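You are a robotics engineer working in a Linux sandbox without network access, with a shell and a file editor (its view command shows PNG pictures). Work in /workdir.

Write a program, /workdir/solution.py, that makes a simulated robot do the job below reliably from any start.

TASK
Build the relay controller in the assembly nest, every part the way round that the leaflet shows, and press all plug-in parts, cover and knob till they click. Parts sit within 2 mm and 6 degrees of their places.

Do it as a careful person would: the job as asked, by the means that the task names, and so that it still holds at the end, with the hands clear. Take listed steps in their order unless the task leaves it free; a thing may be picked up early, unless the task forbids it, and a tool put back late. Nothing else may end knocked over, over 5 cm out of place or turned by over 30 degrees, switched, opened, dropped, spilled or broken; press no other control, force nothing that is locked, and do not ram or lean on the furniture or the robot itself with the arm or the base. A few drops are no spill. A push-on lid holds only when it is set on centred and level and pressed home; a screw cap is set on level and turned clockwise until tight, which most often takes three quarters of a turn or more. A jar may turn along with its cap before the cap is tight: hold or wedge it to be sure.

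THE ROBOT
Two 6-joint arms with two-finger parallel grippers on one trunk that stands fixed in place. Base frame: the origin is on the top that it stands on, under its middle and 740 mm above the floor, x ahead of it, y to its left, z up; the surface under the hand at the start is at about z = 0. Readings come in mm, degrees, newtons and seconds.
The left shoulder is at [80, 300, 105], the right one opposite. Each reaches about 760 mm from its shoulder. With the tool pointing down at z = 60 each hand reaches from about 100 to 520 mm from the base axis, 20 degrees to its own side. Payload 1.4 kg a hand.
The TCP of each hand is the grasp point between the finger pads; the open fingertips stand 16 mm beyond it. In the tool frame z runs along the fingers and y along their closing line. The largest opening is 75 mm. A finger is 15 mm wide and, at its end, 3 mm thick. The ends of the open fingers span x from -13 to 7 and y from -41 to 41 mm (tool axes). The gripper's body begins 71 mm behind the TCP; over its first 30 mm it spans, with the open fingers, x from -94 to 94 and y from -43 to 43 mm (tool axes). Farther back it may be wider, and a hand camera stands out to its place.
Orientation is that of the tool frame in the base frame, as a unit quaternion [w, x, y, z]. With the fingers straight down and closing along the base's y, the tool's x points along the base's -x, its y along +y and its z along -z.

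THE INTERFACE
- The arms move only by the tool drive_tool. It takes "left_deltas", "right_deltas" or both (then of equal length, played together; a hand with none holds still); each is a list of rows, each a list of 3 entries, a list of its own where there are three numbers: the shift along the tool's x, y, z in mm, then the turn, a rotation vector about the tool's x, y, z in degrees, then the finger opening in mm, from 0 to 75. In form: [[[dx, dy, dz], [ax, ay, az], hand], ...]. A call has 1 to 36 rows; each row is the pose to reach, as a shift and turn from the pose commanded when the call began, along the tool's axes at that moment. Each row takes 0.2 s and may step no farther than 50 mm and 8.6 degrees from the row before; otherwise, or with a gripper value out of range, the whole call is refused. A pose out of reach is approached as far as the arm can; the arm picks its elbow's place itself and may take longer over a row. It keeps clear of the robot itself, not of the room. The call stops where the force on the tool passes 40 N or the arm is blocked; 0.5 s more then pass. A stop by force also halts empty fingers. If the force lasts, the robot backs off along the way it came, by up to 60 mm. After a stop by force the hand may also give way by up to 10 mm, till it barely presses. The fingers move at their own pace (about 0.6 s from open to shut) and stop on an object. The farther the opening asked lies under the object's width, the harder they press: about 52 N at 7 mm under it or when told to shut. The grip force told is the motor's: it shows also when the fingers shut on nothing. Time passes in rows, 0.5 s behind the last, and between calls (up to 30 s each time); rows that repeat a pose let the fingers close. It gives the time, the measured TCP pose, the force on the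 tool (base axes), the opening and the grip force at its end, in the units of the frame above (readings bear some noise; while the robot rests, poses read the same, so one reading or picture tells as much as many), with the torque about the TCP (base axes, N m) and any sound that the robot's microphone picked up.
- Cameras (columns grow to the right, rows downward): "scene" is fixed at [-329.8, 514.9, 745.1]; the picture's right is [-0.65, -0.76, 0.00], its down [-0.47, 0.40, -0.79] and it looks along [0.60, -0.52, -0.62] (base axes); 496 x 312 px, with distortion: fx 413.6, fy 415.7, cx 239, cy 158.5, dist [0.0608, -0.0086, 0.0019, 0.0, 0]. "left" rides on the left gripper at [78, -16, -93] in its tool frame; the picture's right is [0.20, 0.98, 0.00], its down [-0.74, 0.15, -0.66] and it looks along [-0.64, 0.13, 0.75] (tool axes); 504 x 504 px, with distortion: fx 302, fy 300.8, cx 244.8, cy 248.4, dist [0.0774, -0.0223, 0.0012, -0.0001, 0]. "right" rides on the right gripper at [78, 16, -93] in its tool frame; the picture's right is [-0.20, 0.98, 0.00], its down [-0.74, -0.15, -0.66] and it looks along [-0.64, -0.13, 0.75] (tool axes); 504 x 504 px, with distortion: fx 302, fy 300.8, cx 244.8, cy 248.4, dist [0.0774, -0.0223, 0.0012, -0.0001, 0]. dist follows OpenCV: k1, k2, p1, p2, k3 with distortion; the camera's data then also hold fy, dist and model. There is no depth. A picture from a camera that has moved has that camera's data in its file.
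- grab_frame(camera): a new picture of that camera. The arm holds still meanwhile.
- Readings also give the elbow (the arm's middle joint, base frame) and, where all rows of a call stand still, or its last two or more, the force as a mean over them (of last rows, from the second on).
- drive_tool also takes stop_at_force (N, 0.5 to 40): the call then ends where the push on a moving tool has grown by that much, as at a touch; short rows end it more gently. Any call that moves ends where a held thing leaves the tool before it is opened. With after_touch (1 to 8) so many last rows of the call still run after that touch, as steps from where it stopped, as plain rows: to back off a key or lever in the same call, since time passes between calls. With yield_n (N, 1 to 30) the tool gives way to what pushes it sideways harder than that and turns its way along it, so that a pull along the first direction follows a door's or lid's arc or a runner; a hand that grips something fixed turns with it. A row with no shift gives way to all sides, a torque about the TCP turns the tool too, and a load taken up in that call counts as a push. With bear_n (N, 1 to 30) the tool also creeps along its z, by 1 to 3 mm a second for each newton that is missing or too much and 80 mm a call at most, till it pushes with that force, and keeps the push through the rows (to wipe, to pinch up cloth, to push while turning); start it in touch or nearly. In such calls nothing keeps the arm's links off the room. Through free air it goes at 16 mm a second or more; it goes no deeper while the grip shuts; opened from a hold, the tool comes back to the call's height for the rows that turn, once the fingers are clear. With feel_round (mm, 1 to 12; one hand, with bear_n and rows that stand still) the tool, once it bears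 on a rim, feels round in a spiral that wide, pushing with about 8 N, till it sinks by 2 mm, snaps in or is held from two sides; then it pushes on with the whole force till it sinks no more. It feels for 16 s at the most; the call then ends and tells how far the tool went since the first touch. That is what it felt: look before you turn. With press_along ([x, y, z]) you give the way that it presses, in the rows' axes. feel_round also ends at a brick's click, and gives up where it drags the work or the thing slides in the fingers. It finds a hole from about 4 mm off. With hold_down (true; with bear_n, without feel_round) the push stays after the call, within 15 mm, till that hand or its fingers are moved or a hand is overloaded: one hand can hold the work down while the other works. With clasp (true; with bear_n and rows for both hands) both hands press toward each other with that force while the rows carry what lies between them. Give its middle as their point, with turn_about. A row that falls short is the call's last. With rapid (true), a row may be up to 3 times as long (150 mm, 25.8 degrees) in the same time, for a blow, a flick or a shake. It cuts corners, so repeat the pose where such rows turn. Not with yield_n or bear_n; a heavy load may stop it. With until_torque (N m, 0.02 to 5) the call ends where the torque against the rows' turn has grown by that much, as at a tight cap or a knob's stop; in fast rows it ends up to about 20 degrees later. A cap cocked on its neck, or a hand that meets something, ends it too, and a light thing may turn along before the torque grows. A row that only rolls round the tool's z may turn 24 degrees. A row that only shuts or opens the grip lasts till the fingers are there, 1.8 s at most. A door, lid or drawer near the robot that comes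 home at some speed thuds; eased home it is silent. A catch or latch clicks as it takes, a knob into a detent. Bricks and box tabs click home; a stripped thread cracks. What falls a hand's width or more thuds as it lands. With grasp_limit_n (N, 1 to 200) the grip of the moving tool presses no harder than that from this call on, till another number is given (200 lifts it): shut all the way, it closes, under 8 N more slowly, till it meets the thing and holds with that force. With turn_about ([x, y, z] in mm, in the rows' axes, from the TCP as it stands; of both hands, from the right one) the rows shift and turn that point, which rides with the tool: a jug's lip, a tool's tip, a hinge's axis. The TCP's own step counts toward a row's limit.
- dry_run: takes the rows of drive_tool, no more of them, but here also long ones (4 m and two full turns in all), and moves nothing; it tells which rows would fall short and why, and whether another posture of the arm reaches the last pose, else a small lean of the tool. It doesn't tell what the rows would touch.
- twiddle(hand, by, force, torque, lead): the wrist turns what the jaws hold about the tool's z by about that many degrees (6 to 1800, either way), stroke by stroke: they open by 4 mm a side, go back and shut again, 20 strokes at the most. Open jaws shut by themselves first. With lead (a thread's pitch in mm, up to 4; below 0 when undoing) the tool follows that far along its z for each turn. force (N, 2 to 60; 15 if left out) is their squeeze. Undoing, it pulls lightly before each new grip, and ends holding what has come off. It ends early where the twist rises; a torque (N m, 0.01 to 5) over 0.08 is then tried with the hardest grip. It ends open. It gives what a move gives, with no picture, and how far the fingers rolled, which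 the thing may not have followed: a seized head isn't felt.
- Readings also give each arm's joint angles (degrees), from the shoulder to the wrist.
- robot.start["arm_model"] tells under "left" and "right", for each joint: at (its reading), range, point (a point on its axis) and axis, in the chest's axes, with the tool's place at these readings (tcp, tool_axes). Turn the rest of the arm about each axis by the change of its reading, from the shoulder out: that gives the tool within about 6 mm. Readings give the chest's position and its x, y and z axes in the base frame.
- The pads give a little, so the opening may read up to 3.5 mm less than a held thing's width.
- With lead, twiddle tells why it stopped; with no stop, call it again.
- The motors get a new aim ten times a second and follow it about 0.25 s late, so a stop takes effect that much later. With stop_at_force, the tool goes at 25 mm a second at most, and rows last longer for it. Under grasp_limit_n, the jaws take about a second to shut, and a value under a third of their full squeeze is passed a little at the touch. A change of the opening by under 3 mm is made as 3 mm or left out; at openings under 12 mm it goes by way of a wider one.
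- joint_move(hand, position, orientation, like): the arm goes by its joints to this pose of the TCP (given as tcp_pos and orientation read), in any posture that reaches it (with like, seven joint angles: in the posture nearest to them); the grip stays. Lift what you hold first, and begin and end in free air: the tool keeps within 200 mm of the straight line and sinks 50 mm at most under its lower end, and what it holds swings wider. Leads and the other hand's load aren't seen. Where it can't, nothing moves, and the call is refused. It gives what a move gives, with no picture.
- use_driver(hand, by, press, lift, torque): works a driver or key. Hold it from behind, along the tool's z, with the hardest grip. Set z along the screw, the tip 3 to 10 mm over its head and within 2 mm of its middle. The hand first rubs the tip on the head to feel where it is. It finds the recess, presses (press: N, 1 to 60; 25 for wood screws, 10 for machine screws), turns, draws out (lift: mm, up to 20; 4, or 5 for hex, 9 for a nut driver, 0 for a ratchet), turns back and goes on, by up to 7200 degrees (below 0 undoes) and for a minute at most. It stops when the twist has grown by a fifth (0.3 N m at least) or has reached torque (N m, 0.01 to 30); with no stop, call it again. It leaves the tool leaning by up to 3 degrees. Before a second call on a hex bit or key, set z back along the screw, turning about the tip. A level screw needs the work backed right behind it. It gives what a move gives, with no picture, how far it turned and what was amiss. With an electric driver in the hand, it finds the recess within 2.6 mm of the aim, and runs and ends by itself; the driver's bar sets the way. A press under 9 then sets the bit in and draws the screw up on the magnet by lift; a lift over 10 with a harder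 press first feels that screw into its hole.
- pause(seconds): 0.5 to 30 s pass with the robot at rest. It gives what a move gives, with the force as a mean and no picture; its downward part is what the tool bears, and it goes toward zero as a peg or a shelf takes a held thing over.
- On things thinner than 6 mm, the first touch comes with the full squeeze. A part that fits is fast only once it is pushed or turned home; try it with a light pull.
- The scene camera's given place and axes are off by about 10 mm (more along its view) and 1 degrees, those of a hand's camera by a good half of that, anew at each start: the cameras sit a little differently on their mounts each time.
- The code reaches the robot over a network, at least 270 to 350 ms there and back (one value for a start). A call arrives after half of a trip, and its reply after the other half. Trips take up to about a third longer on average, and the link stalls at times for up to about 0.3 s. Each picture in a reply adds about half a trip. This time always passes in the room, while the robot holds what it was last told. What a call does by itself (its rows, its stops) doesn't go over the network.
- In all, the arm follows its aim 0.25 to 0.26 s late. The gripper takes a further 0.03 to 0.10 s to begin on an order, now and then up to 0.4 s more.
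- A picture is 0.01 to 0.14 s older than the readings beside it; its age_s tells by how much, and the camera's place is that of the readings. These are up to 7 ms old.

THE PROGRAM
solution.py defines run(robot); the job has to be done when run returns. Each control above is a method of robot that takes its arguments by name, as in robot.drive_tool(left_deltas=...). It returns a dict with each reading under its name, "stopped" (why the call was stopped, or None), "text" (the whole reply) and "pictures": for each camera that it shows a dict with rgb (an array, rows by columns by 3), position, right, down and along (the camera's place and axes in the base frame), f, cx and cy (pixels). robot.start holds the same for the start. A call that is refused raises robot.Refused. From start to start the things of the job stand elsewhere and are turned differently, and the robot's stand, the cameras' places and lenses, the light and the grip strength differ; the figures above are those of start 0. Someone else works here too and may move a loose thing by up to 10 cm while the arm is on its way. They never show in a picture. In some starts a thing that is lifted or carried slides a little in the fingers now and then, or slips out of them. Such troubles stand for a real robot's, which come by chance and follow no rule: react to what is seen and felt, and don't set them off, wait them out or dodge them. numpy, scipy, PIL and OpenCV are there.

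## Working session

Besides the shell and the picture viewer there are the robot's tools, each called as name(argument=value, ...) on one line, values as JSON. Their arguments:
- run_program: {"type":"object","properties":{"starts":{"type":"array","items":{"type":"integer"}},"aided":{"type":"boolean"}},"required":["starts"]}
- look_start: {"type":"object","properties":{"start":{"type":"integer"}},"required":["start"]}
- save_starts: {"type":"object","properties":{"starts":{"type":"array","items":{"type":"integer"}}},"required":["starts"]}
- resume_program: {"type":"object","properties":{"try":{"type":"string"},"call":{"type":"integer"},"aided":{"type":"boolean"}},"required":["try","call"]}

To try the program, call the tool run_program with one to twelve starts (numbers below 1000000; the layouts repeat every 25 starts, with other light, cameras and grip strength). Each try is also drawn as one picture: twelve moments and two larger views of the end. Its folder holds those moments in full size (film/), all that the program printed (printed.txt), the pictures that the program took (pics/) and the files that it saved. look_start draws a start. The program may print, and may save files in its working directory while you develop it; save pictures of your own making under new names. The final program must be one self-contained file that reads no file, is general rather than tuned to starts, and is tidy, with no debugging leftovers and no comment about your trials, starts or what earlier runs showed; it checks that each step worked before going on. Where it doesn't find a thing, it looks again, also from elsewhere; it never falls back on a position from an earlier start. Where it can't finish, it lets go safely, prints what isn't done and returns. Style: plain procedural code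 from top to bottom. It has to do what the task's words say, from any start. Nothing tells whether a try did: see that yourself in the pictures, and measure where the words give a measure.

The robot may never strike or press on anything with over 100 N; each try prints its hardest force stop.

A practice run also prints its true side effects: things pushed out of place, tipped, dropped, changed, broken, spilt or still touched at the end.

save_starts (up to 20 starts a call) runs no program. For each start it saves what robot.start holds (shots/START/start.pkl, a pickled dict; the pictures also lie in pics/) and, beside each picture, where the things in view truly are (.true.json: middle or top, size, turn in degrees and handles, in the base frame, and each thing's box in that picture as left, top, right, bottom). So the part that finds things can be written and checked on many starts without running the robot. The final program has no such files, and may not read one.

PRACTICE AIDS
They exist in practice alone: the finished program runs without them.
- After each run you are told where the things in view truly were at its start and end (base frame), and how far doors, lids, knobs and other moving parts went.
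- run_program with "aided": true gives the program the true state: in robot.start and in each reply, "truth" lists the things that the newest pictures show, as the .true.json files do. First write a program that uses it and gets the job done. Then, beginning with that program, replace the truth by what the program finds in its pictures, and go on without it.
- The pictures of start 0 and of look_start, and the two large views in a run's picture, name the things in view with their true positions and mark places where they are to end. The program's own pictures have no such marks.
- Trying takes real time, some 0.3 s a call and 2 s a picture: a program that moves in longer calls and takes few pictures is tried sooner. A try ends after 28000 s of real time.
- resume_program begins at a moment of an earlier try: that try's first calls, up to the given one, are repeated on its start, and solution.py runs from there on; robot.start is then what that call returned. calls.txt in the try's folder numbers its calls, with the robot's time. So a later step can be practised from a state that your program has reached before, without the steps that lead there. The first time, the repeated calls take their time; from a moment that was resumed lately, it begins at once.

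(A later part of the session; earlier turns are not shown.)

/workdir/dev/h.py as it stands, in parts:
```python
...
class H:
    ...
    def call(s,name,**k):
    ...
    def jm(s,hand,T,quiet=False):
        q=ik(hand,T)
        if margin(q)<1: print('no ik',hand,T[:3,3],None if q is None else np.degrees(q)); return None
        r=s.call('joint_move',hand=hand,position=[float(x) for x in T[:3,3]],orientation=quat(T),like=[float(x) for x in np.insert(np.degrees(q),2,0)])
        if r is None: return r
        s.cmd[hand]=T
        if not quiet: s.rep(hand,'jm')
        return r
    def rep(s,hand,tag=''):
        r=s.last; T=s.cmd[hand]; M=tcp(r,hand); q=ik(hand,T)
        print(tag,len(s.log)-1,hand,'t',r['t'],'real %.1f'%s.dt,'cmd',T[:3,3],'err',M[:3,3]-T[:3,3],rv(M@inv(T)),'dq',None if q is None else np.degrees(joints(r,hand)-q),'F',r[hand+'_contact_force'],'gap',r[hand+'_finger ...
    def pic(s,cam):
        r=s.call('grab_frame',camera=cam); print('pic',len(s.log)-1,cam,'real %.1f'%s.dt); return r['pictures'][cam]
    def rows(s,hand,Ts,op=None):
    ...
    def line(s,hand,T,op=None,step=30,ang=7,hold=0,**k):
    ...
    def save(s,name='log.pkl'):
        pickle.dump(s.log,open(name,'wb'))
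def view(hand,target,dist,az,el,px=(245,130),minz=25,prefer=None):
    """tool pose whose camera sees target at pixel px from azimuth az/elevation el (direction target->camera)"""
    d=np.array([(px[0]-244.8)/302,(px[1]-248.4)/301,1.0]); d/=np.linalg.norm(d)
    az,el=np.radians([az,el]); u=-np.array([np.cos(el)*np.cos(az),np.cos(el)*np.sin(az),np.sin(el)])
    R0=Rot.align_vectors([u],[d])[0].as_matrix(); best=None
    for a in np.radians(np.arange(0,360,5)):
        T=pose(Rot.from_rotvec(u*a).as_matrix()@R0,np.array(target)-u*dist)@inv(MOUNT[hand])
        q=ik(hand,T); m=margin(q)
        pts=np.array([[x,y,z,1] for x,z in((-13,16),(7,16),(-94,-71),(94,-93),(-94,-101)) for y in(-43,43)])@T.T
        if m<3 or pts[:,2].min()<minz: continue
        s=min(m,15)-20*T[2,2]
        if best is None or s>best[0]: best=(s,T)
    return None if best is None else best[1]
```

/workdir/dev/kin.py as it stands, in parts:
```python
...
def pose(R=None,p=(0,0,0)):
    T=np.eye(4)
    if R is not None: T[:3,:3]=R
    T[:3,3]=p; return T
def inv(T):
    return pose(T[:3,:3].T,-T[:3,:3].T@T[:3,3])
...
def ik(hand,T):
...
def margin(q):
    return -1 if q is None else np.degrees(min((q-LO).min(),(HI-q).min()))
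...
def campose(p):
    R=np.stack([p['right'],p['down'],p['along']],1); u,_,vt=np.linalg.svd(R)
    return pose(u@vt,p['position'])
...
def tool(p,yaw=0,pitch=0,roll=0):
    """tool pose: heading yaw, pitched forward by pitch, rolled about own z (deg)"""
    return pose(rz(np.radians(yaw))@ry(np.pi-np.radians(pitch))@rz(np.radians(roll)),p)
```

View /workdir/v/a.png

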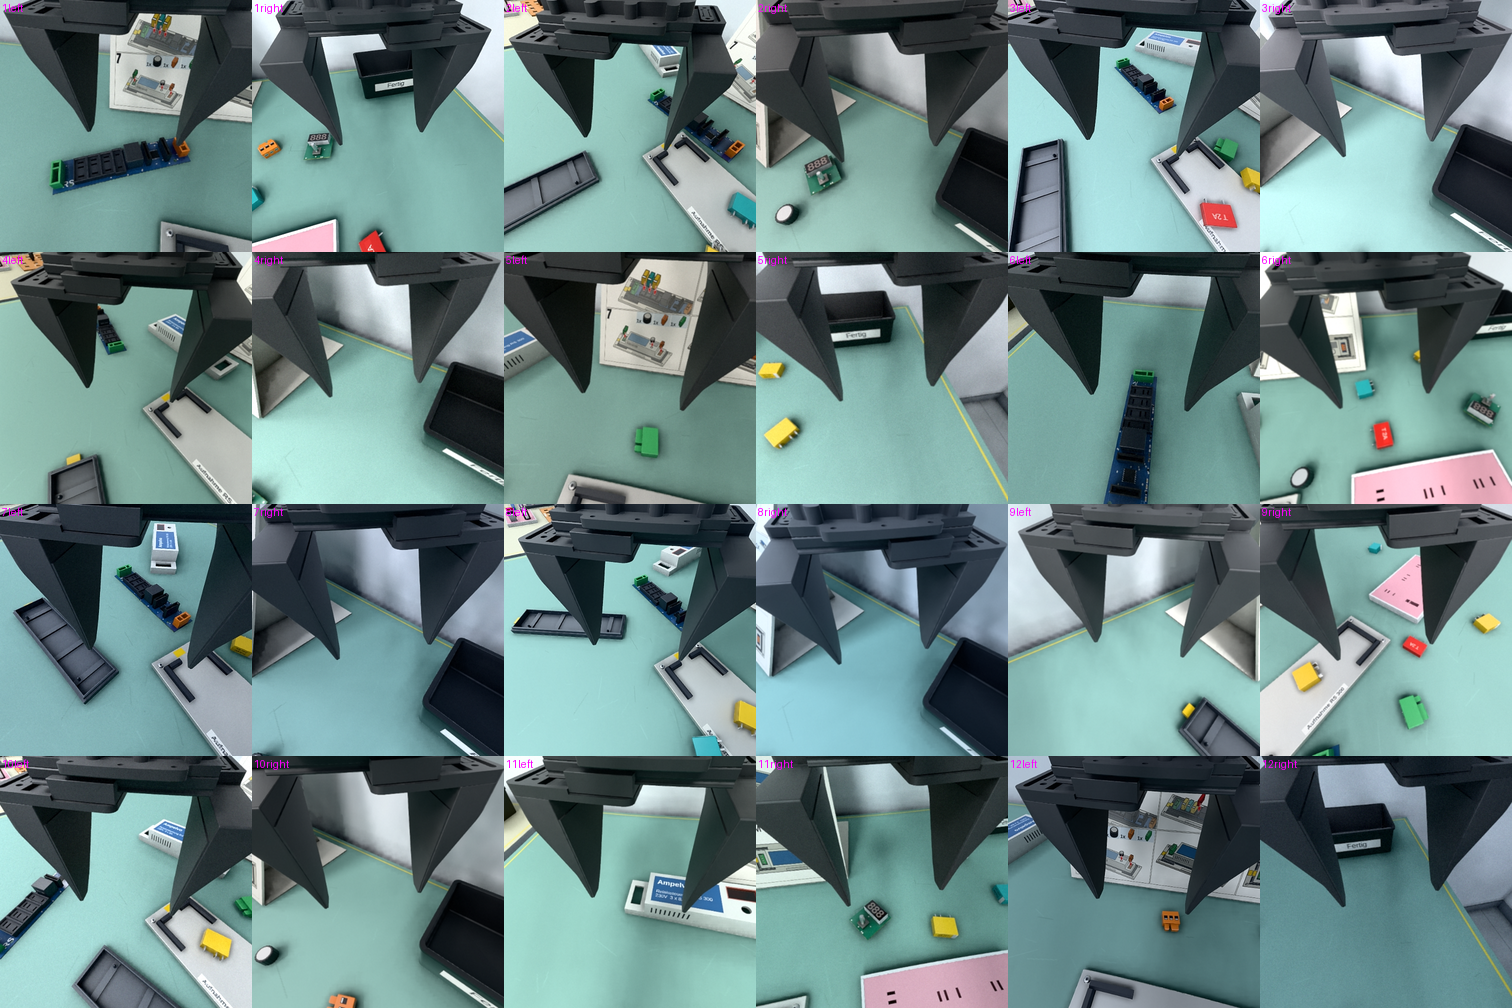

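```bash
cd /workdir; cat > dev/zoom.py <<'E'
import sys,cv2,numpy as np
def zoom(img,box,s=5,gamma=1.0,grid=10):
    x0,y0,x1,y1=box
    M=np.array([[1/s,0,x0-0.5+0.5/s],[0,1/s,y0-0.5+0.5/s]])
    im=cv2.warpAffine(img,M,(int((x1-x0)*s),int((y1-y0)*s)),flags=cv2.INTER_CUBIC|cv2.WARP_INVERSE_MAP)
    im=(255*(im/255.0)**gamma).astype(np.uint8)
    if grid:
        for x in range(-(-x0//grid)*grid,x1,grid):
            X=int((x-x0+0.5)*s); cv2.line(im,(X,0),(X,6),(255,0,255),1)
            if x%(2*grid)==0: cv2.putText(im,str(x),(X-12,18),0,0.4,(255,0,255),1)
        for y in range(-(-y0//grid)*grid,y1,grid):
            Y=int((y-y0+0.5)*s); cv2.line(im,(0,Y),(6,Y),(255,0,255),1)
            if y%(2*grid)==0: cv2.putText(im,str(y),(8,Y+4),0,0.4,(255,0,255),1)
    return im
def tile(ims,cols,out='/workdir/v/a.png'):
    h=max(i.shape[0] for i in ims); w=max(i.shape[1] for i in ims); cols=min(cols,len(ims))
    W=np.zeros((h*((len(ims)+cols-1)//cols),w*cols,3),np.uint8)
    for k,i in enumerate(ims): W[(k//cols)*h:(k//cols)*h+i.shape[0],(k%cols)*w:(k%cols)*w+i.shape[1]]=i
    cv2.imwrite(out,W[:,:,::-1])
def pics(run):
    import pickle,glob
    L=pickle.load(open(glob.glob(f'/workdir/runs/{run:03d}_*/log.pkl')[0],'rb'))
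    return {i:dict(r['pictures'][k['camera']],hand=k['camera'],reply=r) for i,(n,k,r) in enumerate(L) if n=='grab_frame'}
E
cd dev; python3 - <<'E'
from zoom import *
P=pics(6)
print(list(P))
tile([zoom(P[69]['rgb'],(20,40,220,240),3.7,0.6),zoom(P[57]['rgb'],(330,50,504,200),4.2,0.6),zoom(P[69]['rgb'],(360,20,504,180),4.5,0.6),zoom(P[61]['rgb'],(0,0,240,160),3.1,0.6)],2)
E
```

```text
[4, 6, 8, 10, 12, 17, 19, 23, 25, 29, 31, 35, 37, 41, 43, 45, 47, 49, 51, 55, 57, 59, 61, 63, 65, 67, 69, 71]
```

View /workdir/v/a.png

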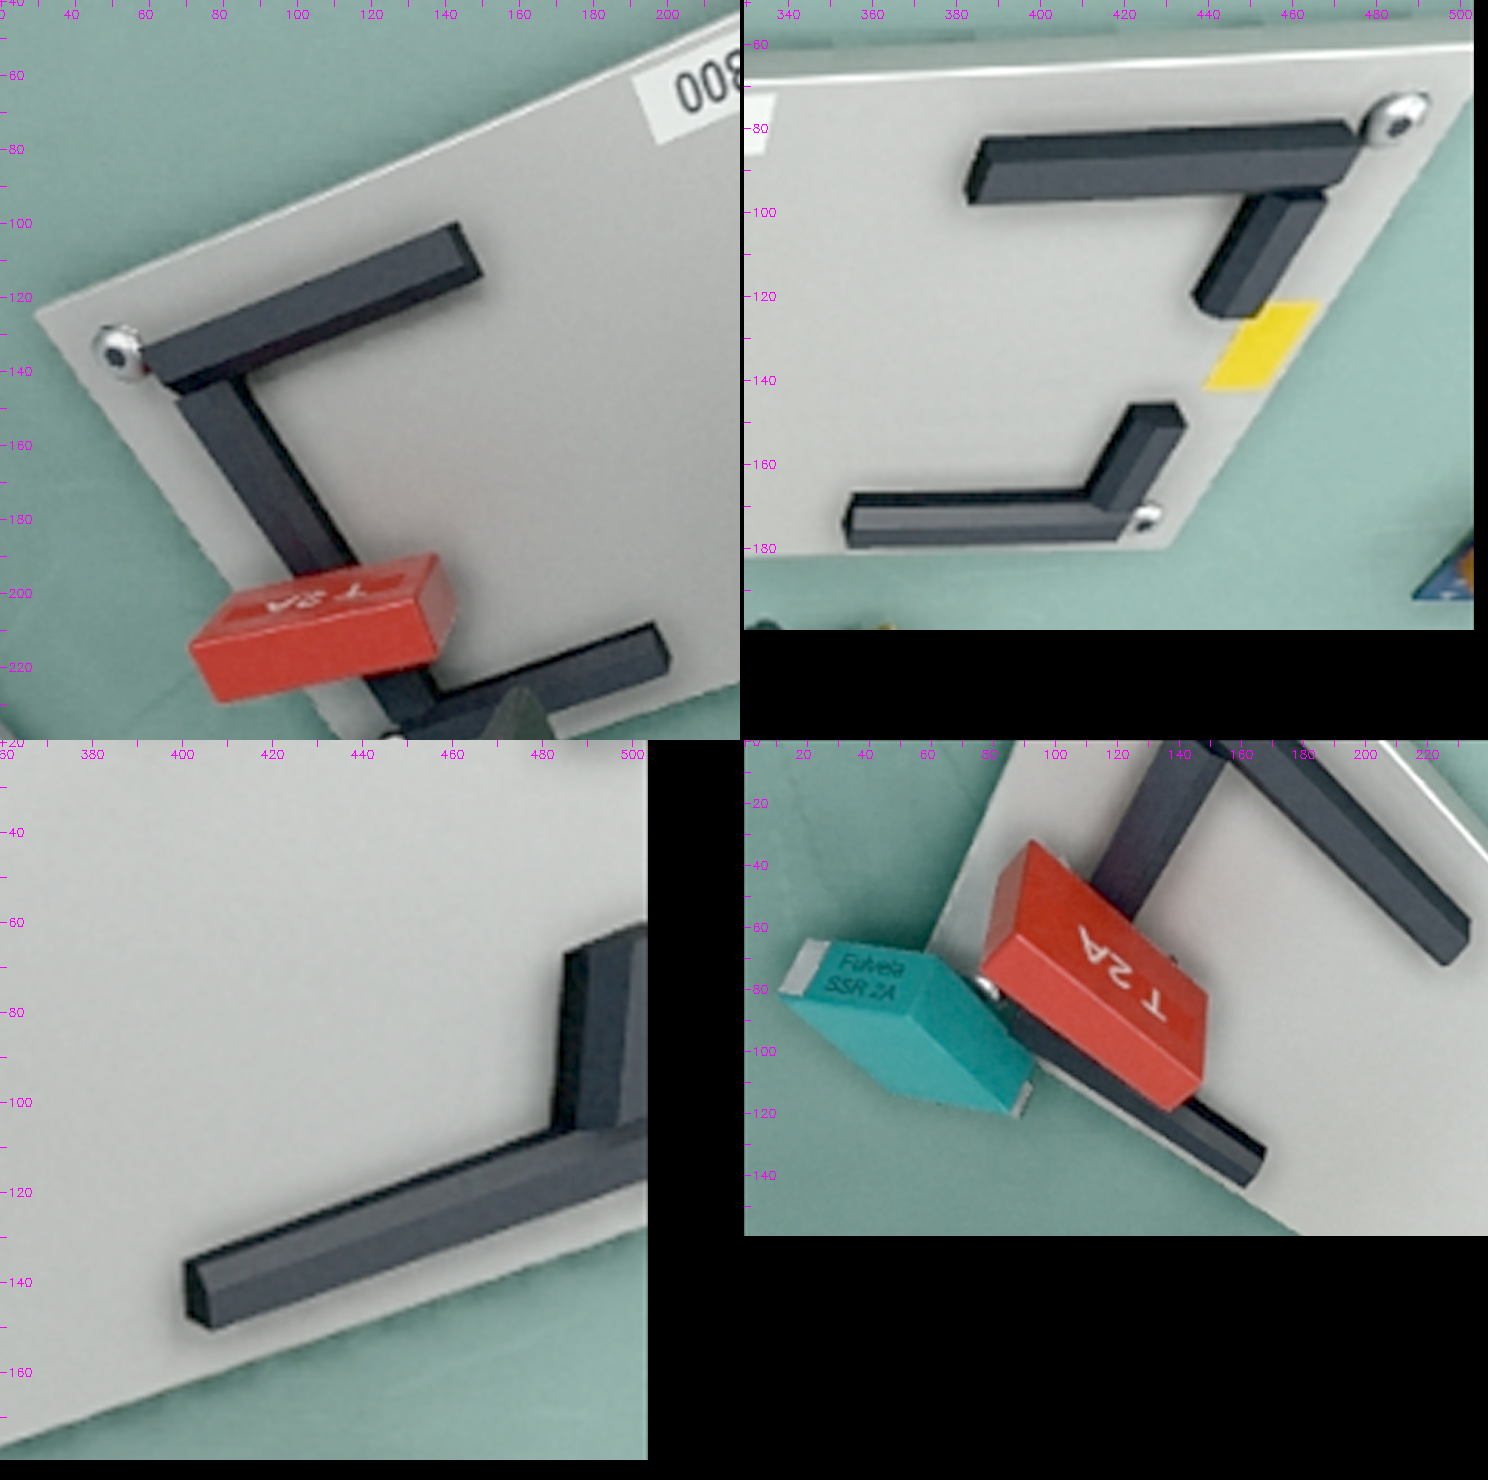

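```bash
cd /workdir/dev; cat > vis0.py <<'E'
import numpy as np, cv2
from scipy.spatial import ConvexHull
from kin import *
def hull(points,colour):
    points=np.array(points,float); h=ConvexHull(points)
    planes,face=np.unique(np.round(h.equations,5)+0.0,axis=0,return_inverse=True)
    edges={tuple(sorted(np.delete(tri,k))) for i,tri in enumerate(h.simplices) for k in range(3) if face[i]!=face[h.neighbors[i,k]]}
    return dict(points=points,planes=planes,edges=sorted(edges),colour=colour)
def boxp(x0,x1,y0,y1,z0,z1): return [(x,y,z) for x in(x0,x1) for y in(y0,y1) for z in(z0,z1)]
def cylp(x,y,r,z0,z1,n=20): return [(x+r*np.cos(a),y+r*np.sin(a),z) for a in np.arange(n)*2*np.pi/n for z in(z0,z1)]
def model(spec,step=1.0):
    S=[hull(p,c) for p,c in spec]
    V=np.vstack([s['points'] for s in S]); off=np.cumsum([0]+[len(s['points']) for s in S])
    ia,ib,fr,ed=[],[],[],[]; e=0
    for s,o in zip(S,off):
        for a,b in s['edges']:
            n=max(1,int(np.linalg.norm(V[o+a]-V[o+b])/step)); ia+=[o+a]*n; ib+=[o+b]*n; fr+=list((np.arange(n)+.5)/n); ed+=[e]*n; e+=1
    ia,ib,fr=np.array(ia),np.array(ib),np.array(fr)[:,None]
    t=V[ib]-V[ia]; L=np.linalg.norm(t,axis=1,keepdims=True)
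    return dict(V=V,ia=ia,ib=ib,fr=fr,edge=np.array(ed),P=V[ia]+t*fr,tan=t/L,end=(np.minimum(fr,1-fr)*L)[:,0],
        planes=np.vstack([s['planes'] for s in S]),solid=np.concatenate([[i]*len(s['planes']) for i,s in enumerate(S)]),
        colour=np.array([s['colour'] for s in S],float))
def xf(T,P): return P@T[:3,:3].T+T[:3,3]
def project(pic,P):
    x,y=P[...,0]/P[...,2],P[...,1]/P[...,2]; k1,k2,p1,p2=pic['dist'][:4]; r=np.minimum(x*x+y*y,2.0); g=1+k1*r+k2*r*r
    return np.stack([pic['f']*(x*g+2*p1*x*y+p2*(r+2*x*x))+pic['cx'],pic['fy']*(y*g+p1*(r+2*y*y)+2*p2*x*y)+pic['cy']],-1)
def rays(pic,px):
    K=np.array([[pic['f'],0,pic['cx']],[0,pic['fy'],pic['cy']],[0,0,1]])
    u=cv2.undistortPoints(np.array(px,float).reshape(-1,1,2),K,np.array(pic['dist'],float))[:,0]
    return np.c_[u,np.ones(len(u))]
def cast(scene,D):
    """scene: [(model, camera<-model)], D: rays with z=1.  gives depth, colour, normal(cam), owner"""
    n=len(D); best=np.full(n,1e-6,np.float32); col=np.full((n,3),-1.0); nor=np.zeros((n,3)); own=np.full(n,-1)
    for k,(m,T) in enumerate(scene):
        N=m['planes'][:,:3]@T[:3,:3].T; b=N@T[:3,3]-m['planes'][:,3]
        G=(N/b[:,None]).astype(np.float32); fr=b<0
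        sf,sb=m['solid'][fr],m['solid'][~fr]
        F=G[fr]@D.T.astype(np.float32); B=G[~fr]@D.T.astype(np.float32)
        ids,st=np.unique(sf,return_index=True)
        en=np.minimum.reduceat(F,st); ex=np.maximum.reduceat(B,np.unique(sb,return_index=True)[1])[ids]
        en[en<ex]=0; w=en.argmax(0); s=en[w,np.arange(n)]; hit=s>best
        best[hit]=s[hit]; own[hit]=k; col[hit]=m['colour'][ids[w[hit]]]
        nor[hit]=N[fr][np.where(sf[:,None]==ids[w[hit]],F[:,hit],9).argmin(0)]
    return 1/best,col,nor,own
def samples(pic,scene,k,gap=3.0):
    m,T=scene[k]; P=xf(T,m['P']); t=m['tan']@T[:3,:3].T
    z=np.maximum(P[:,2],1); u=P[:,:2]/z[:,None]; d=(t[:,:2]-u*t[:,2:])/z[:,None]*pic['f']; L=np.linalg.norm(d,axis=1)
    px=project(pic,P); h,w=pic['rgb'].shape[:2]
    cum=np.cumsum(L*np.linalg.norm(np.diff(m['P'],axis=0,prepend=m['P'][:1]),axis=1).clip(0,2))//gap
    ok=(P[:,2]>20)&(px>4).all(1)&(px[:,0]<w-5)&(px[:,1]<h-5)&(m['end']*L>0.9)&(np.diff(cum,prepend=-1)>0)
    i=np.flatnonzero(ok)
    if len(i)==0: return None
    i=i[cast(scene,np.c_[u[i],np.ones(len(i))])[0]>P[i,2]-0.25]
    if len(i)==0: return None
    n=np.c_[-d[i,1],d[i,0]]/L[i,None]
    za,ca,na,oa=cast(scene,np.c_[u[i]-n*.4/pic['f'],np.ones(len(i))]); zb,cb,nb,ob=cast(scene,np.c_[u[i]+n*.4/pic['f'],np.ones(len(i))])
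    hue=np.abs(ca-cb).max(1)>1; crease=(na*nb).sum(1)<0.85; jump=np.abs(za-zb)>2.5
    ok=(hue|crease|jump)&((oa==k)|(ob==k))
    i=i[ok]; n=n[ok]
    q=project(pic,P[i]+t[i]*0.1)-px[i]; q/=np.linalg.norm(q,axis=1,keepdims=True)
    return dict(i=i,px=px[i],n=np.c_[-q[:,1],q[:,0]],ca=ca[ok],cb=cb[ok],na=na[ok],nb=nb[ok],hue=hue[ok],own=np.c_[oa,ob][ok])
def measure(pic,S,R,ground=(105,150,135)):
    if 'img' not in pic: pic['img']=pic['rgb'].astype(np.float32)
    s=np.arange(-R-1,R+1.01,.5); t=np.c_[S['n'][:,1],-S['n'][:,0]]
    prof=0
    for a in(-1,0,1):
        xy=(S['px'][:,None]+S['n'][:,None]*s[None,:,None]+t[:,None]*a).astype(np.float32)
        prof=prof+cv2.remap(pic['img'],xy[...,0],xy[...,1],cv2.INTER_CUBIC,borderMode=cv2.BORDER_REPLICATE)/3
    g=(prof[:,3:]+prof[:,2:-1]-prof[:,1:-2]-prof[:,:-3])/2; s=(s[3:]+s[:-3])/2
    ca=np.where(S['ca']<0,ground,S['ca']); cb=np.where(S['cb']<0,ground,S['cb']); e=cb-ca
    e=e/np.maximum(np.linalg.norm(e,axis=1,keepdims=True),1e-6)
    sc=np.where(S['hue'][:,None],(g*e[:,None]).sum(2),np.linalg.norm(g,axis=2))
    mid=sc[:,1:-1]; pk=np.where((mid>sc[:,:-2])&(mid>=sc[:,2:])&(mid>2),mid,0)
    j=np.argsort(-pk,1)[:,:4]; r=np.arange(len(j))[:,None]
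    a,b,c=sc[r,j],sc[r,j+1],sc[r,j+2]
    S['off']=s[j+1]+.5*np.clip(.5*(a-c)/np.minimum(a-2*b+c,-1e-6),-.5,.5); S['str']=pk[r,j]
    return S
def assign(S,pred,sig):
    top=S['str'].max(1,keepdims=True)+1e-6
    w=(S['str']/top)*S['str']/(S['str']+8)*np.exp(-.5*((S['off']-pred[:,None])/sig)**2)
    tot=w.sum(1); tgt=(w*S['off']).sum(1)/(tot+1e-12)
    return tgt,tot/(tot+0.1)*np.where(S['hue'],1,.5)
def twist(x): return pose(Rot.from_rotvec(x[3:]).as_matrix(),x[:3])
def jac(pic,S,m,T):
    P=m['P'][S['i']]; C=xf(T,P); n=S['n']
    g=np.c_[n,-(n*C[:,:2]).sum(1)/C[:,2]]*pic['f']/C[:,2:]; g=g@T[:3,:3]
    return np.c_[g,np.cross(P,g)]
def fit(pic,m,T,others=(),sigs=(6,3,1.5,.8),prior=(20,.2)):
    W=np.diag([prior[0]**-2]*3+[prior[1]**-2]*3)
    for sg in sigs:
        S=samples(pic,[(m,T)]+list(others),0)
        if S is None or len(S['i'])<8: return T,0
        measure(pic,S,int(2.5*sg+1)); J=jac(pic,S,m,T); x=np.zeros(6)
        for s in np.linspace(sg,sg*.55,6):
            tg,w=assign(S,J@x,s); w=w/(s*s*4)
            x=np.linalg.solve(J.T@(J*w[:,None])+W,J.T@(w*tg))
        T=T@twist(x)
    tg,w=assign(S,J@x,.5)
    return T,w[S['hue']].mean()
def overlay(pic,scene,box=None,s=4,gamma=.7,ks=None,pad=8):
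    from zoom import zoom
    SS=[samples(pic,scene,k,1.5) for k in (ks or range(len(scene)))]; SS=[S for S in SS if S is not None]
    if box is None:
        p=np.vstack([S['px'] for S in SS]); box=np.r_[p.min(0)-pad,p.max(0)+pad].astype(int)
        if s>50: s=s/max(box[2]-box[0],box[3]-box[1])
    im=zoom(pic['rgb'],[int(b) for b in box],s,gamma)
    for S in SS:
        for p,h in zip((S['px']-box[:2]+.5)*s-.5,S['hue']): cv2.circle(im,(int(p[0]*16),int(p[1]*16)),12,(255,0,255) if h else (0,255,255),-1,cv2.LINE_AA,4)
    return im
def bundle(fn,par,free,views,sigs=(3,2,1.2,.8,.6),psig=3.0,verbose=True):
    """views: [dict(pic,T,others)] ; refines poses and free params"""
    par=dict(par); p0=dict(par)
    for sg in sigs:
        m=model(fn(par)); dV=[]
        for f in free:
            q=dict(par); q[f]+=.01; dV.append((np.vstack([np.array(p,float) for p,c in fn(q)])-m['V'])/.01)
        dV=np.array(dV); nf=len(free); L=[]
        for v in views:
            S=samples(v['pic'],[(m,v['T'])]+v.get('others',[]),0,2); measure(v['pic'],S,int(2.5*sg+1)); J=jac(v['pic'],S,m,v['T']); i=S['i']
            dP=dV[:,m['ia'][i]]*(1-m['fr'][i])+dV[:,m['ib'][i]]*m['fr'][i]
            L.append((S,np.c_[(dP*J[None,:,:3]).sum(2).T,J]))
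        n=nf+6*len(views); x=np.zeros(n)
        for s in np.linspace(sg,sg*.6,6):
            A=np.diag([psig**-2]*nf+[1e-3,1e-3,1e-3,25,25,25]*len(views)); b=np.zeros(n); b[:nf]=[(p0[f]-par[f])/psig**2 for f in free]; q=[]
            for k,(S,J) in enumerate(L):
                ix=np.r_[0:nf,nf+6*k:nf+6*k+6]; tg,w=assign(S,J@x[ix],s); q.append((w[S['hue']].mean(),np.sqrt((w*(tg-J@x[ix])**2).sum()/w.sum()))); w=w/(s*s*4)
                A[np.ix_(ix,ix)]+=J.T@(J*w[:,None]); b[ix]+=J.T@(w*tg)
            x=np.linalg.solve(A,b)
        for j,f in enumerate(free): par[f]+=x[j]
        for k,v in enumerate(views): v['T']=v['T']@twist(x[nf+6*k:nf+6*k+6])
    sd=np.sqrt(np.diag(np.linalg.inv(A)))
    if verbose:
        print(' '.join(f'{f}={par[f]:.2f}({sd[j]:.2f})' for j,f in enumerate(free))); print('q',np.round(np.array(q).T,2).tolist())
    return par
def pnp(pic,P,px):
    ok,r,t=cv2.solvePnP(np.array(P,float),rays(pic,px)[:,:2].copy(),np.eye(3),None,flags=cv2.SOLVEPNP_SQPNP)
    return pose(cv2.Rodrigues(r)[0],t[:,0])
def onplane(pic,px,z=0,C=None):
    C=campose(pic) if C is None else C; d=rays(pic,px)@C[:3,:3].T
    return C[:3,3]+d*((z-C[2,3])/d[:,2:])
E
python3 - <<'E'
from zoom import *
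from vis0 import *
np.set_printoptions(precision=1,suppress=True,linewidth=200)
P=pics(6)
print(onplane(P[57],[(432,179.5),(503,61),(503-430,503-320),(503-430.5,503-432)],8))
print(onplane(P[57],[(387,81.5),(383,97),(473,78),(354,166.5),(354,179.5),(418,178),(439,141.5),(467,121),(454,121)],8))
print(onplane(P[69],[(29,124.5),(143,99.5),(150,114),(58,134),(196,208),(201,219)],8))
print(onplane(P[59],[(503-(1229-1008),503-247),(503-(1309-1008),503-247)],8))
E
```

```text
[[ 355.1   72.7    8. ]
 [ 264.6   67.7    8. ]
 [ 344.2 -221.2    8. ]
 [ 258.8 -177.6    8. ]]
[[271.8   6.5   8. ]
 [281.3   7.5   8. ]
 [273.2  56.5   8. ]
 [336.9   5.1   8. ]
 [350.9   8.9   8. ]
 [352.7  60.6   8. ]
 [317.5  59.5   8. ]
 [302.1  69.7   8. ]
 [301.5  61.1   8. ]]
[[ 262.5 -182.6    8. ]
 [ 270.9 -123.7    8. ]
 [ 277.9 -123.8    8. ]
 [ 270.8 -172.5    8. ]
 [ 334.2 -124.3    8. ]
 [ 342.3 -124.5    8. ]]
[[261.   72.    8. ]
 [350.7  71.6   8. ]]
```

```bash
cd /workdir; python3 - <<'E'
import re
s=open('dev/h.py').read()
s=s.replace("pts=np.array([[x,y,z,1] for x,z in((-13,16),(7,16),(-94,-71),(94,-93),(-94,-101)) for y in(-43,43)])@T.T","pts=np.array([[x,y,z,1] for x,z in((-13,16),(7,16),(-94,-71),(94,-93),(-94,-101),(-100,-200)) for y in(-43,43)])@T.T")
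s=s.replace("if m<3 or pts[:,2].min()<minz: continue","if m<3 or pts[:,2].min()<minz or (prefer and not prefer(pts)): continue")
open('dev/h.py','w').write(s)
E
cat > solution.py <<'E'
import sys,os
sys.path.insert(0,'/workdir/dev')
from h import *
free=lambda p: not ((p[:,0]>495+p[:,2]*.55)&(p[:,1]>-330)&(p[:,1]<150)).any() and (np.hypot(p[:,0],p[:,1])>110).all()
def up(T):
    for dz in (60,45,30,15,0):
        U=T.copy(); U[2,3]+=dz
        if margin(ik(HAND,U))>1: return U
def plan():
    L=[]
    for name,hand,p,minz,vs in (
      ('relay','right',(393,7,7),22,[(a,40,85) for a in (150,200,250,300)]+[(180,80,140)]),
      ('relay2','right',(411,-112,7),22,[(a,35,85) for a in (110,160,210,260)]),
      ('fuse','right',(311,-173,20),45,[(a,25,95) for a in (120,180,240,300)]),
      ('green','right',(175,-241,7),22,[(a,45,95) for a in (0,60,120,180,240,300)]+[(180,80,140)]),
      ('orange','right',(461,-321,7),25,[(a,40,85) for a in (100,150,200,250,300)]+[(180,80,140)]),
      ('disp','right',(401,-479,15),42,[(a,35,105) for a in (40,90,140,190,240,290)]+[(150,80,160)]),
      ('knob','right',(128,-157,8),25,[(a,45,95) for a in (0,270)]),
      ('board','right',(350,150,10),42,[(-100,45,110),(-130,40,110),(-90,50,200)]),
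      ('base','right',(200,110,7),30,[(-90,45,170),(-45,50,170),(-60,75,200)]),
      ('board','left',(350,260,10),40,[(a,50,120) for a in (180,90,0)]+[(180,80,150)]),
      ('board','left',(350,160,10),40,[(a,50,120) for a in (180,270,0)]+[(180,80,150)]),
      ('board','left',(350,210,10),40,[(180,45,170),(180,70,190),(130,55,190),(230,55,190),(0,70,190)]),
      ('base','left',(164,83,7),30,[(136,60,190),(100,50,190),(46,60,200),(136,85,200)]),
      ('cover','left',(560,268,20),55,[(132,45,190),(180,45,200),(222,40,200),(132,75,200),(270,50,200)]),
      ('nest','left',(300,-55,8),55,[(a,e,240) for a,e in((90,45),(90,70),(140,55),(180,65),(45,60),(0,75),(120,85))]),
      ('nest','right',(300,-55,8),55,[(a,e,d) for a,e,d in((-90,45,240),(-90,70,220),(-140,55,220),(180,65,200),(-45,60,240),(0,75,220),(-120,85,300),(180,45,300))]),
      ):
        for az,el,d in vs:
            T=view(hand,p,d,az,el,px=(245,100),minz=minz,prefer=free)
            if T is not None: L.append((name,hand,T))
            else: print('skip',name,az,el)
    return L
def run(robot):
    global HAND
    h=H(robot)
    home={'right':tool([300,-400,220],-20,20),'left':tool([300,400,220],20,20)}
    for k in home: h.jm(k,home[k],1)
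    HAND='right'
    for name,hand,T in plan():
        if hand!=HAND: h.jm(HAND,home[HAND],1); HAND=hand
        h.jm(hand,up(T),1); h.jm(hand,T,1); h.call('grab_frame',camera=hand); print(name,len(h.log)-1,h.last['stopped'],end='; '); h.jm(hand,up(T),1)
    h.save()
if __name__=='__main__': print(len(plan()))
E
python3 solution.py
```

```text
skip relay 150 40
skip relay 200 40
skip relay 250 40
skip relay 300 40
skip relay2 110 35
skip relay2 160 35
skip relay2 210 35
skip relay2 260 35
skip fuse 120 25
skip fuse 300 25
skip green 0 45
skip green 60 45
skip green 120 45
skip green 180 45
skip green 240 45
skip green 300 45
skip orange 100 40
skip orange 150 40
skip orange 200 40
skip orange 250 40
skip orange 300 40
skip orange 180 80
skip disp 40 35
skip disp 90 35
skip disp 140 35
skip disp 190 35
skip disp 240 35
skip disp 290 35
skip knob 0 45
skip knob 270 45
skip board -100 45
skip board -130 40
skip board 180 50
skip board 90 50
skip board 0 50
skip board 180 50
skip board 270 50
skip board 0 50
skip cover 270 50
skip nest 180 45
38
```

```bash
cd /workdir; sed -i 's/T=view(hand,p,d,az,el,px=(245,100),minz=minz,prefer=free)/T=next((U for dd in (0,10,20,30) for U in [view(hand,p,d+dd,az,el,px=(245,60 if d<130 else 110),minz=minz,prefer=free)] if U is not None),None)/' solution.py; sed -i "s/('disp','right',(401,-479,15),42/('disp','right',(401,-479,15),25/; s/(-90,45,170)/(-90,45,190)/" solution.py; python3 solution.py
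```

```text
skip fuse 300 25
skip green 0 45
skip green 60 45
skip orange 300 40
skip disp 40 35
skip disp 290 35
skip knob 0 45
skip board 0 50
skip board 0 50
skip cover 270 50
skip nest 180 45
67
```

run_program(starts=[25])

```text
start 25: the program ran to its end; ended at 296 s after 272 calls; force stops 0; side effects: none; picture: runs/007_start25/film.png
truly, at the start (base frame, mm): dark grey housing base middle [164.0, 83.0, 7.0], turned 46.0 degrees; blue main board middle [350.0, 210.0, 13.0], turned -90.0 degrees; yellow plug-in relay middle [393.0, 7.0, 7.0], turned -144.0 degrees; teal plug-in relay middle [355.0, -190.0, 13.0], turned 0.0 degrees; yellow plug-in relay middle [411.0, -112.0, 7.0], turned 19.0 degrees; red fuse carrier middle [311.0, -173.0, 23.0], turned 170.0 degrees; green terminal plug middle [175.0, -241.0, 7.0], turned -100.0 degrees; orange terminal plug middle [461.0, -321.0, 7.0], turned 106.0 degrees; small display board middle [401.0, -479.0, 18.0], turned -52.0 degrees; pale grey housing cover middle [560.0, 268.0, 20.0], turned 42.0 degrees; black knob middle [128.0, -157.0, 8.0], turned 67.0 degrees; foam kit tray middle [300.0, -340.0, 7.0], turned -90.0 degrees; controller leaflet middle [616.0, -87.0, 133.0], turned -89.0 degrees; finished goods bin middle [635.0, -570.0, 30.0], turned -90.0 degrees
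truly, at the end (base frame, mm): dark grey housing base middle [164.0, 83.0, 7.0], turned 46.0 degrees; blue main board middle [350.0, 210.0, 13.0], turned -90.0 degrees; yellow plug-in relay middle [393.0, 7.0, 7.0], turned -144.0 degrees; teal plug-in relay middle [355.0, -190.0, 13.0], turned 0.0 degrees; yellow plug-in relay middle [411.0, -112.0, 7.0], turned 19.0 degrees; red fuse carrier middle [311.0, -173.0, 23.0], turned 170.0 degrees; green terminal plug middle [175.0, -241.0, 7.0], turned -100.0 degrees; orange terminal plug middle [461.0, -321.0, 7.0], turned 106.0 degrees; small display board middle [401.0, -479.0, 18.0], turned -52.0 degrees; pale grey housing cover middle [552.0, 211.0, 20.0], turned 41.0 degrees; black knob middle [128.0, -157.0, 8.0], turned 67.0 degrees; foam kit tray middle [300.0, -340.0, 7.0], turned -90.0 degrees; controller leaflet middle [616.0, -87.0, 133.0], turned -89.0 degrees
skip fuse 300 25
skip green 0 45
skip green 60 45
skip orange 300 40
skip disp 40 35
skip disp 290 35
skip knob 0 45
skip board 0 50
skip board 0 50
skip cover 270 50
skip nest 180 45
relay 5 None; relay 9 None; relay 13 None; relay 17 None; relay 21 None; relay2 25 None; relay2 29 None; relay2 33 None; relay2 37 None; fuse 41 None; fuse 45 None; fuse 49 None; green 53 None; REFUSED joint_move it found no way there; nothing moved
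green 56 None; green 60 None; green 64 None; green 68 None; orange 72 None; orange 76 None; orange 80 None; orange 84 None; orange 88 None; disp 92 None; disp 96 None; disp 100 None; disp 104 None; disp 108 None; knob 112 None; board 116 None; board 120 None; board 124 None; base 128 None; base 132 None; base 136 None; board 141 None; board 145 None; board 149 None; board 153 None; board 157 None; board 161 None; board 165 None; board 169 None; board 173 None; board 177 None; board 181 None; base 185 None; base 189 None; base 193 None; base 197 None; cover 201 None; cover 205 None; cover 209 None; cover 213 None; nest 217 None; nest 221 None; nest 225 None; nest 229 None; nest 233 None; nest 237 None; nest 241 None; nest 246 None; nest 250 None; nest 254 None; nest 258 None; nest 262 None; nest 266 None; nest 270 None;
```

```bash
cd /workdir/dev; python3 - <<'E'
from zoom import *
from vis0 import *
P=pics(7)
def crop(i,p,r,size=300,g=.7):
    pic=P[i]; C=xf(inv(campose(pic)),np.array(p,float)); u=project(pic,C); h=int(r*302/C[2])
    im=zoom(pic['rgb'],(int(u[0])-h,int(u[1])-h,int(u[0])+h,int(u[1])+h),size/(2*h),g,0)[::-1,::-1].copy(); cv2.putText(im,str(i),(3,14),0,.5,(255,0,255),1); return im
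L=[crop(i,(393,7,7),32) for i in (5,9,13,17,21)]+[crop(i,(411,-112,7),32) for i in (25,29,33,37)]+[crop(i,(311,-173,20),32) for i in (41,45,49)]+[crop(i,(175,-241,7),32) for i in (53,56,60,64,68)]+[crop(i,(461,-321,7),32) for i in (72,76,80,84,88)]+[crop(112,(128,-157,8),32)]
tile(L,5)
tile([crop(i,(401,-479,15),45,500) for i in (92,96,100,104,108)],3,'/workdir/v/b.png')
E
```

```text
(no output)
```

View /workdir/v/a.png

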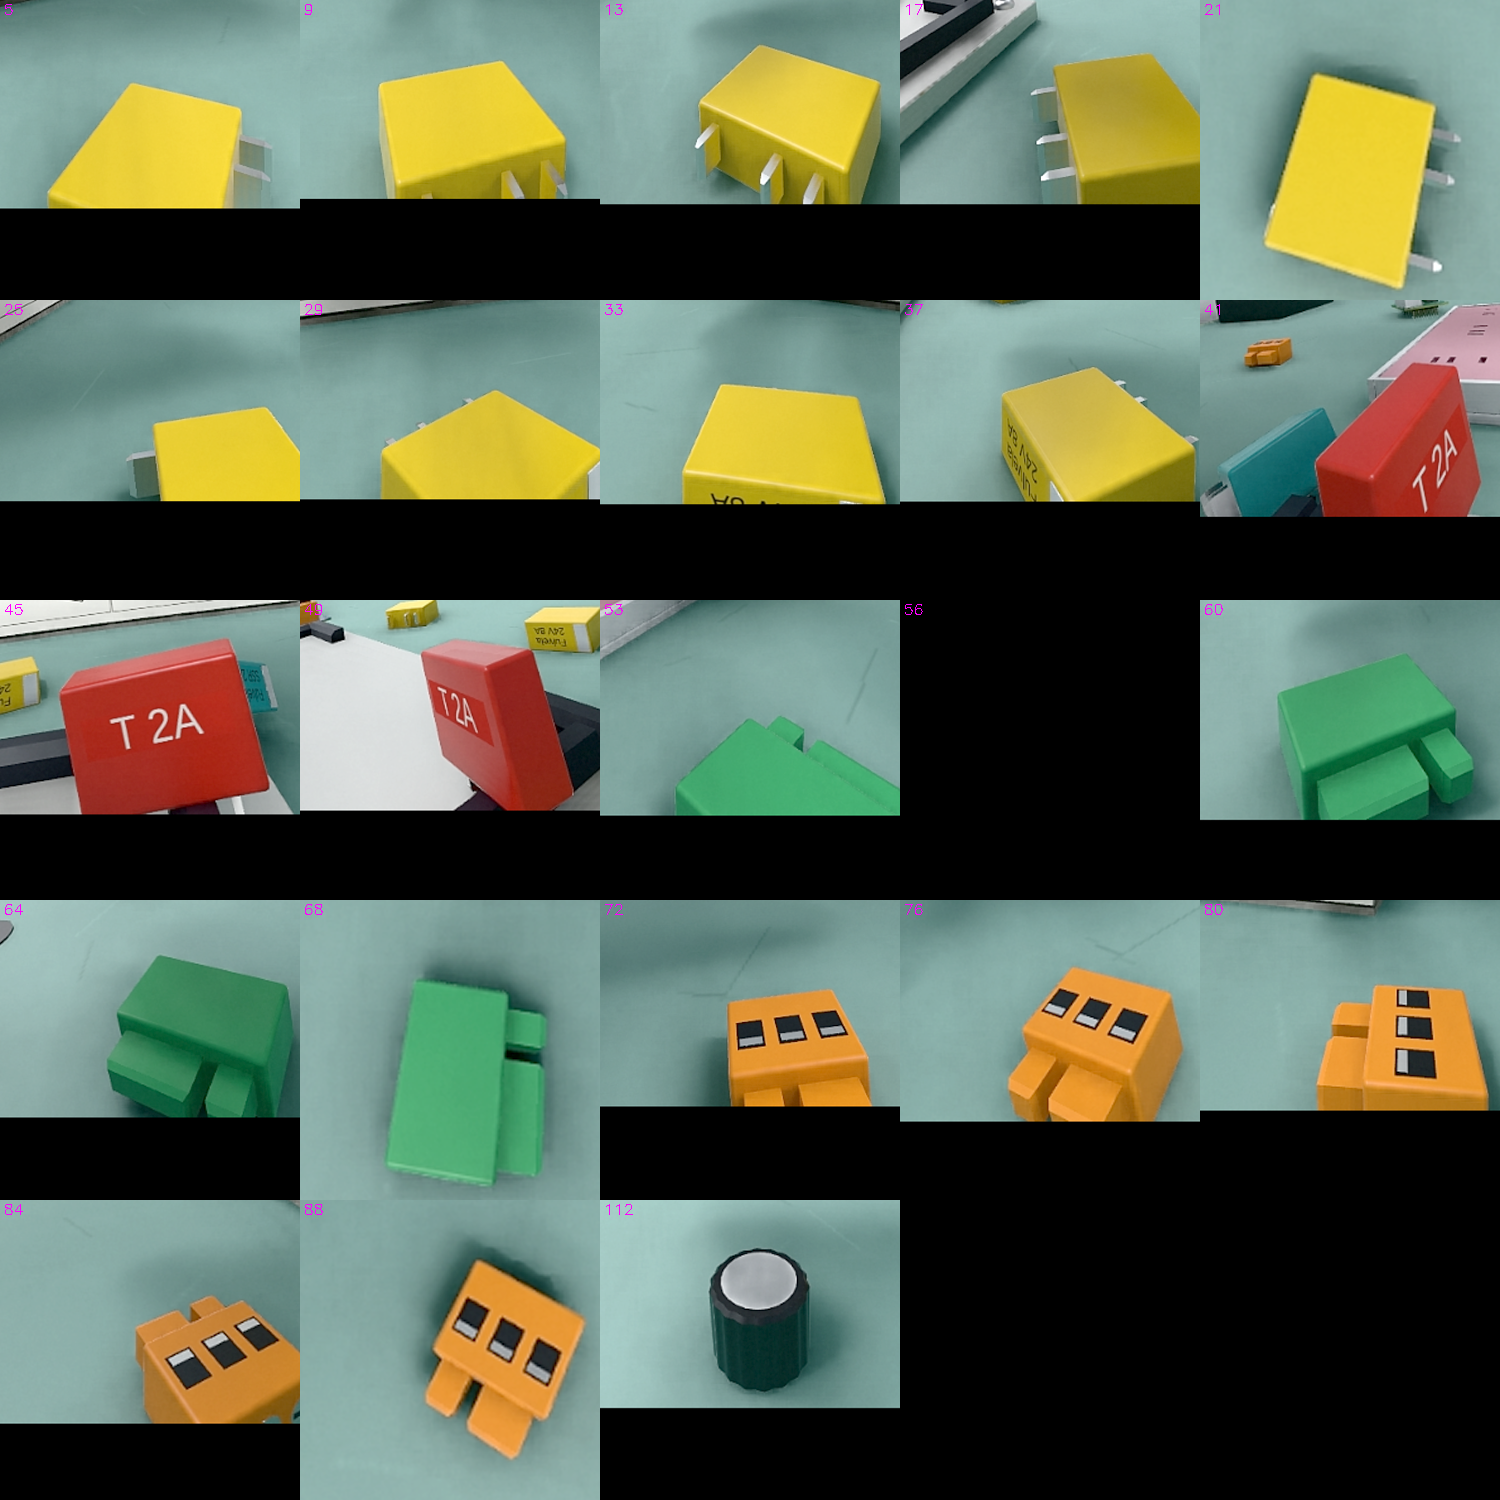

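View /workdir/v/b.png

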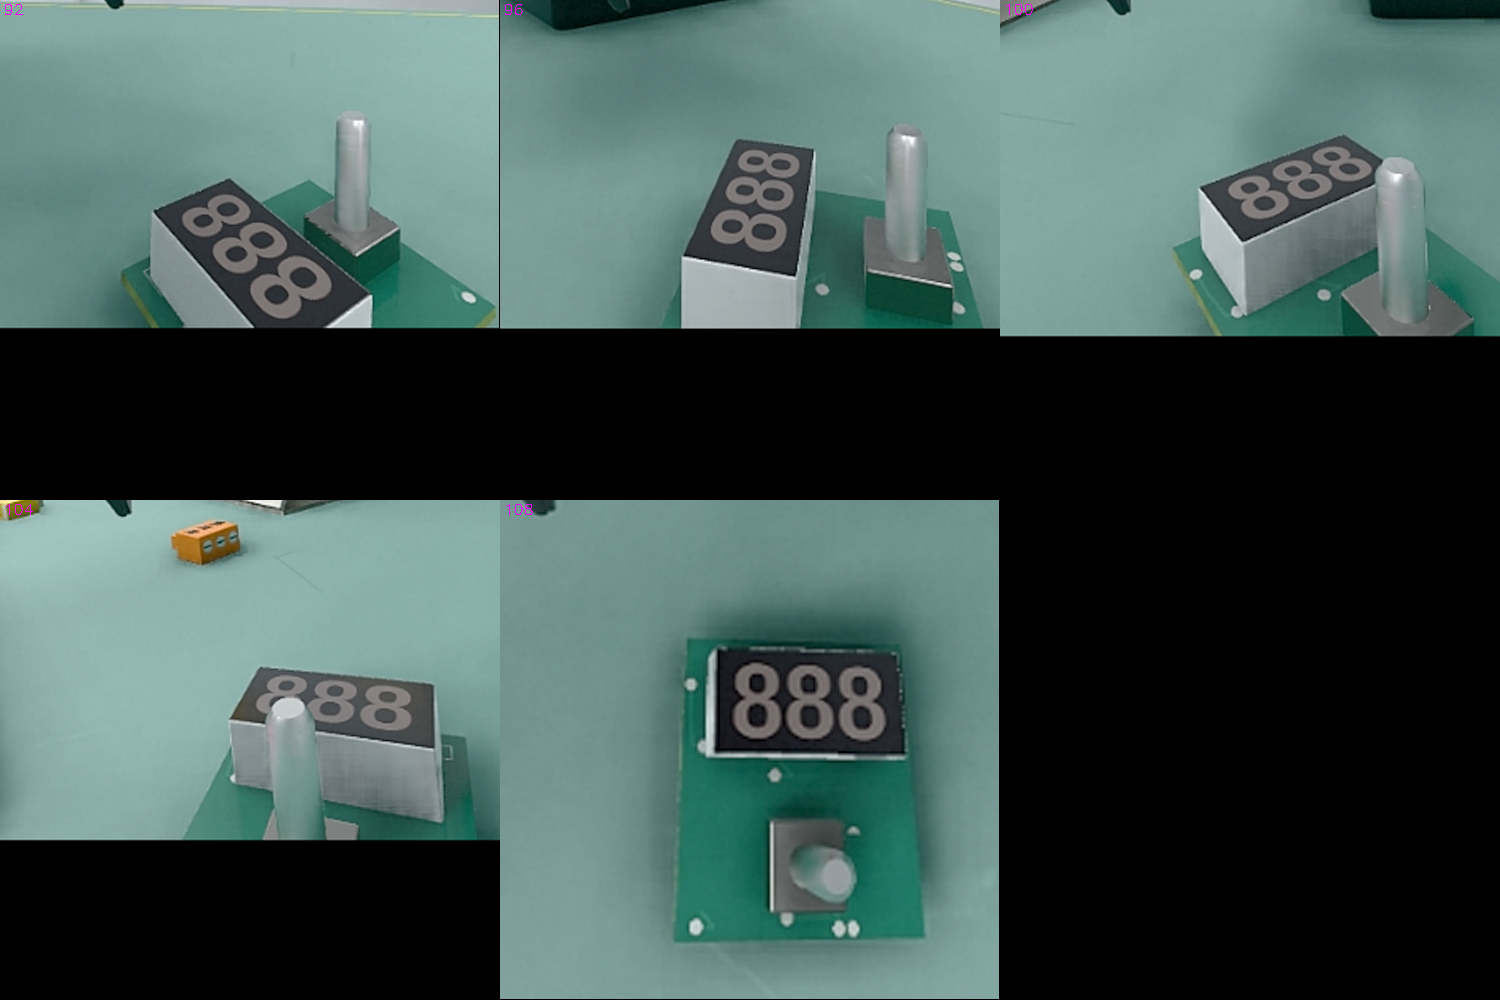

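```bash
cd /workdir/dev; python3 - <<'E'
from zoom import *
from vis0 import *
P=pics(7)
def crop(i,box=(0,0,504,260),s=1.5,g=.5):
    im=zoom(P[i]['rgb'],box,s,g,0)[::-1,::-1].copy(); cv2.putText(im,str(i),(3,14),0,.5,(255,0,255),1); return im
tile([crop(i) for i in (116,120,141,149,153,161,165,169)],2)
tile([crop(i) for i in (128,136,185,197,201,205,209,213)],2,'/workdir/v/b.png')
E
```

```text
(no output)
```

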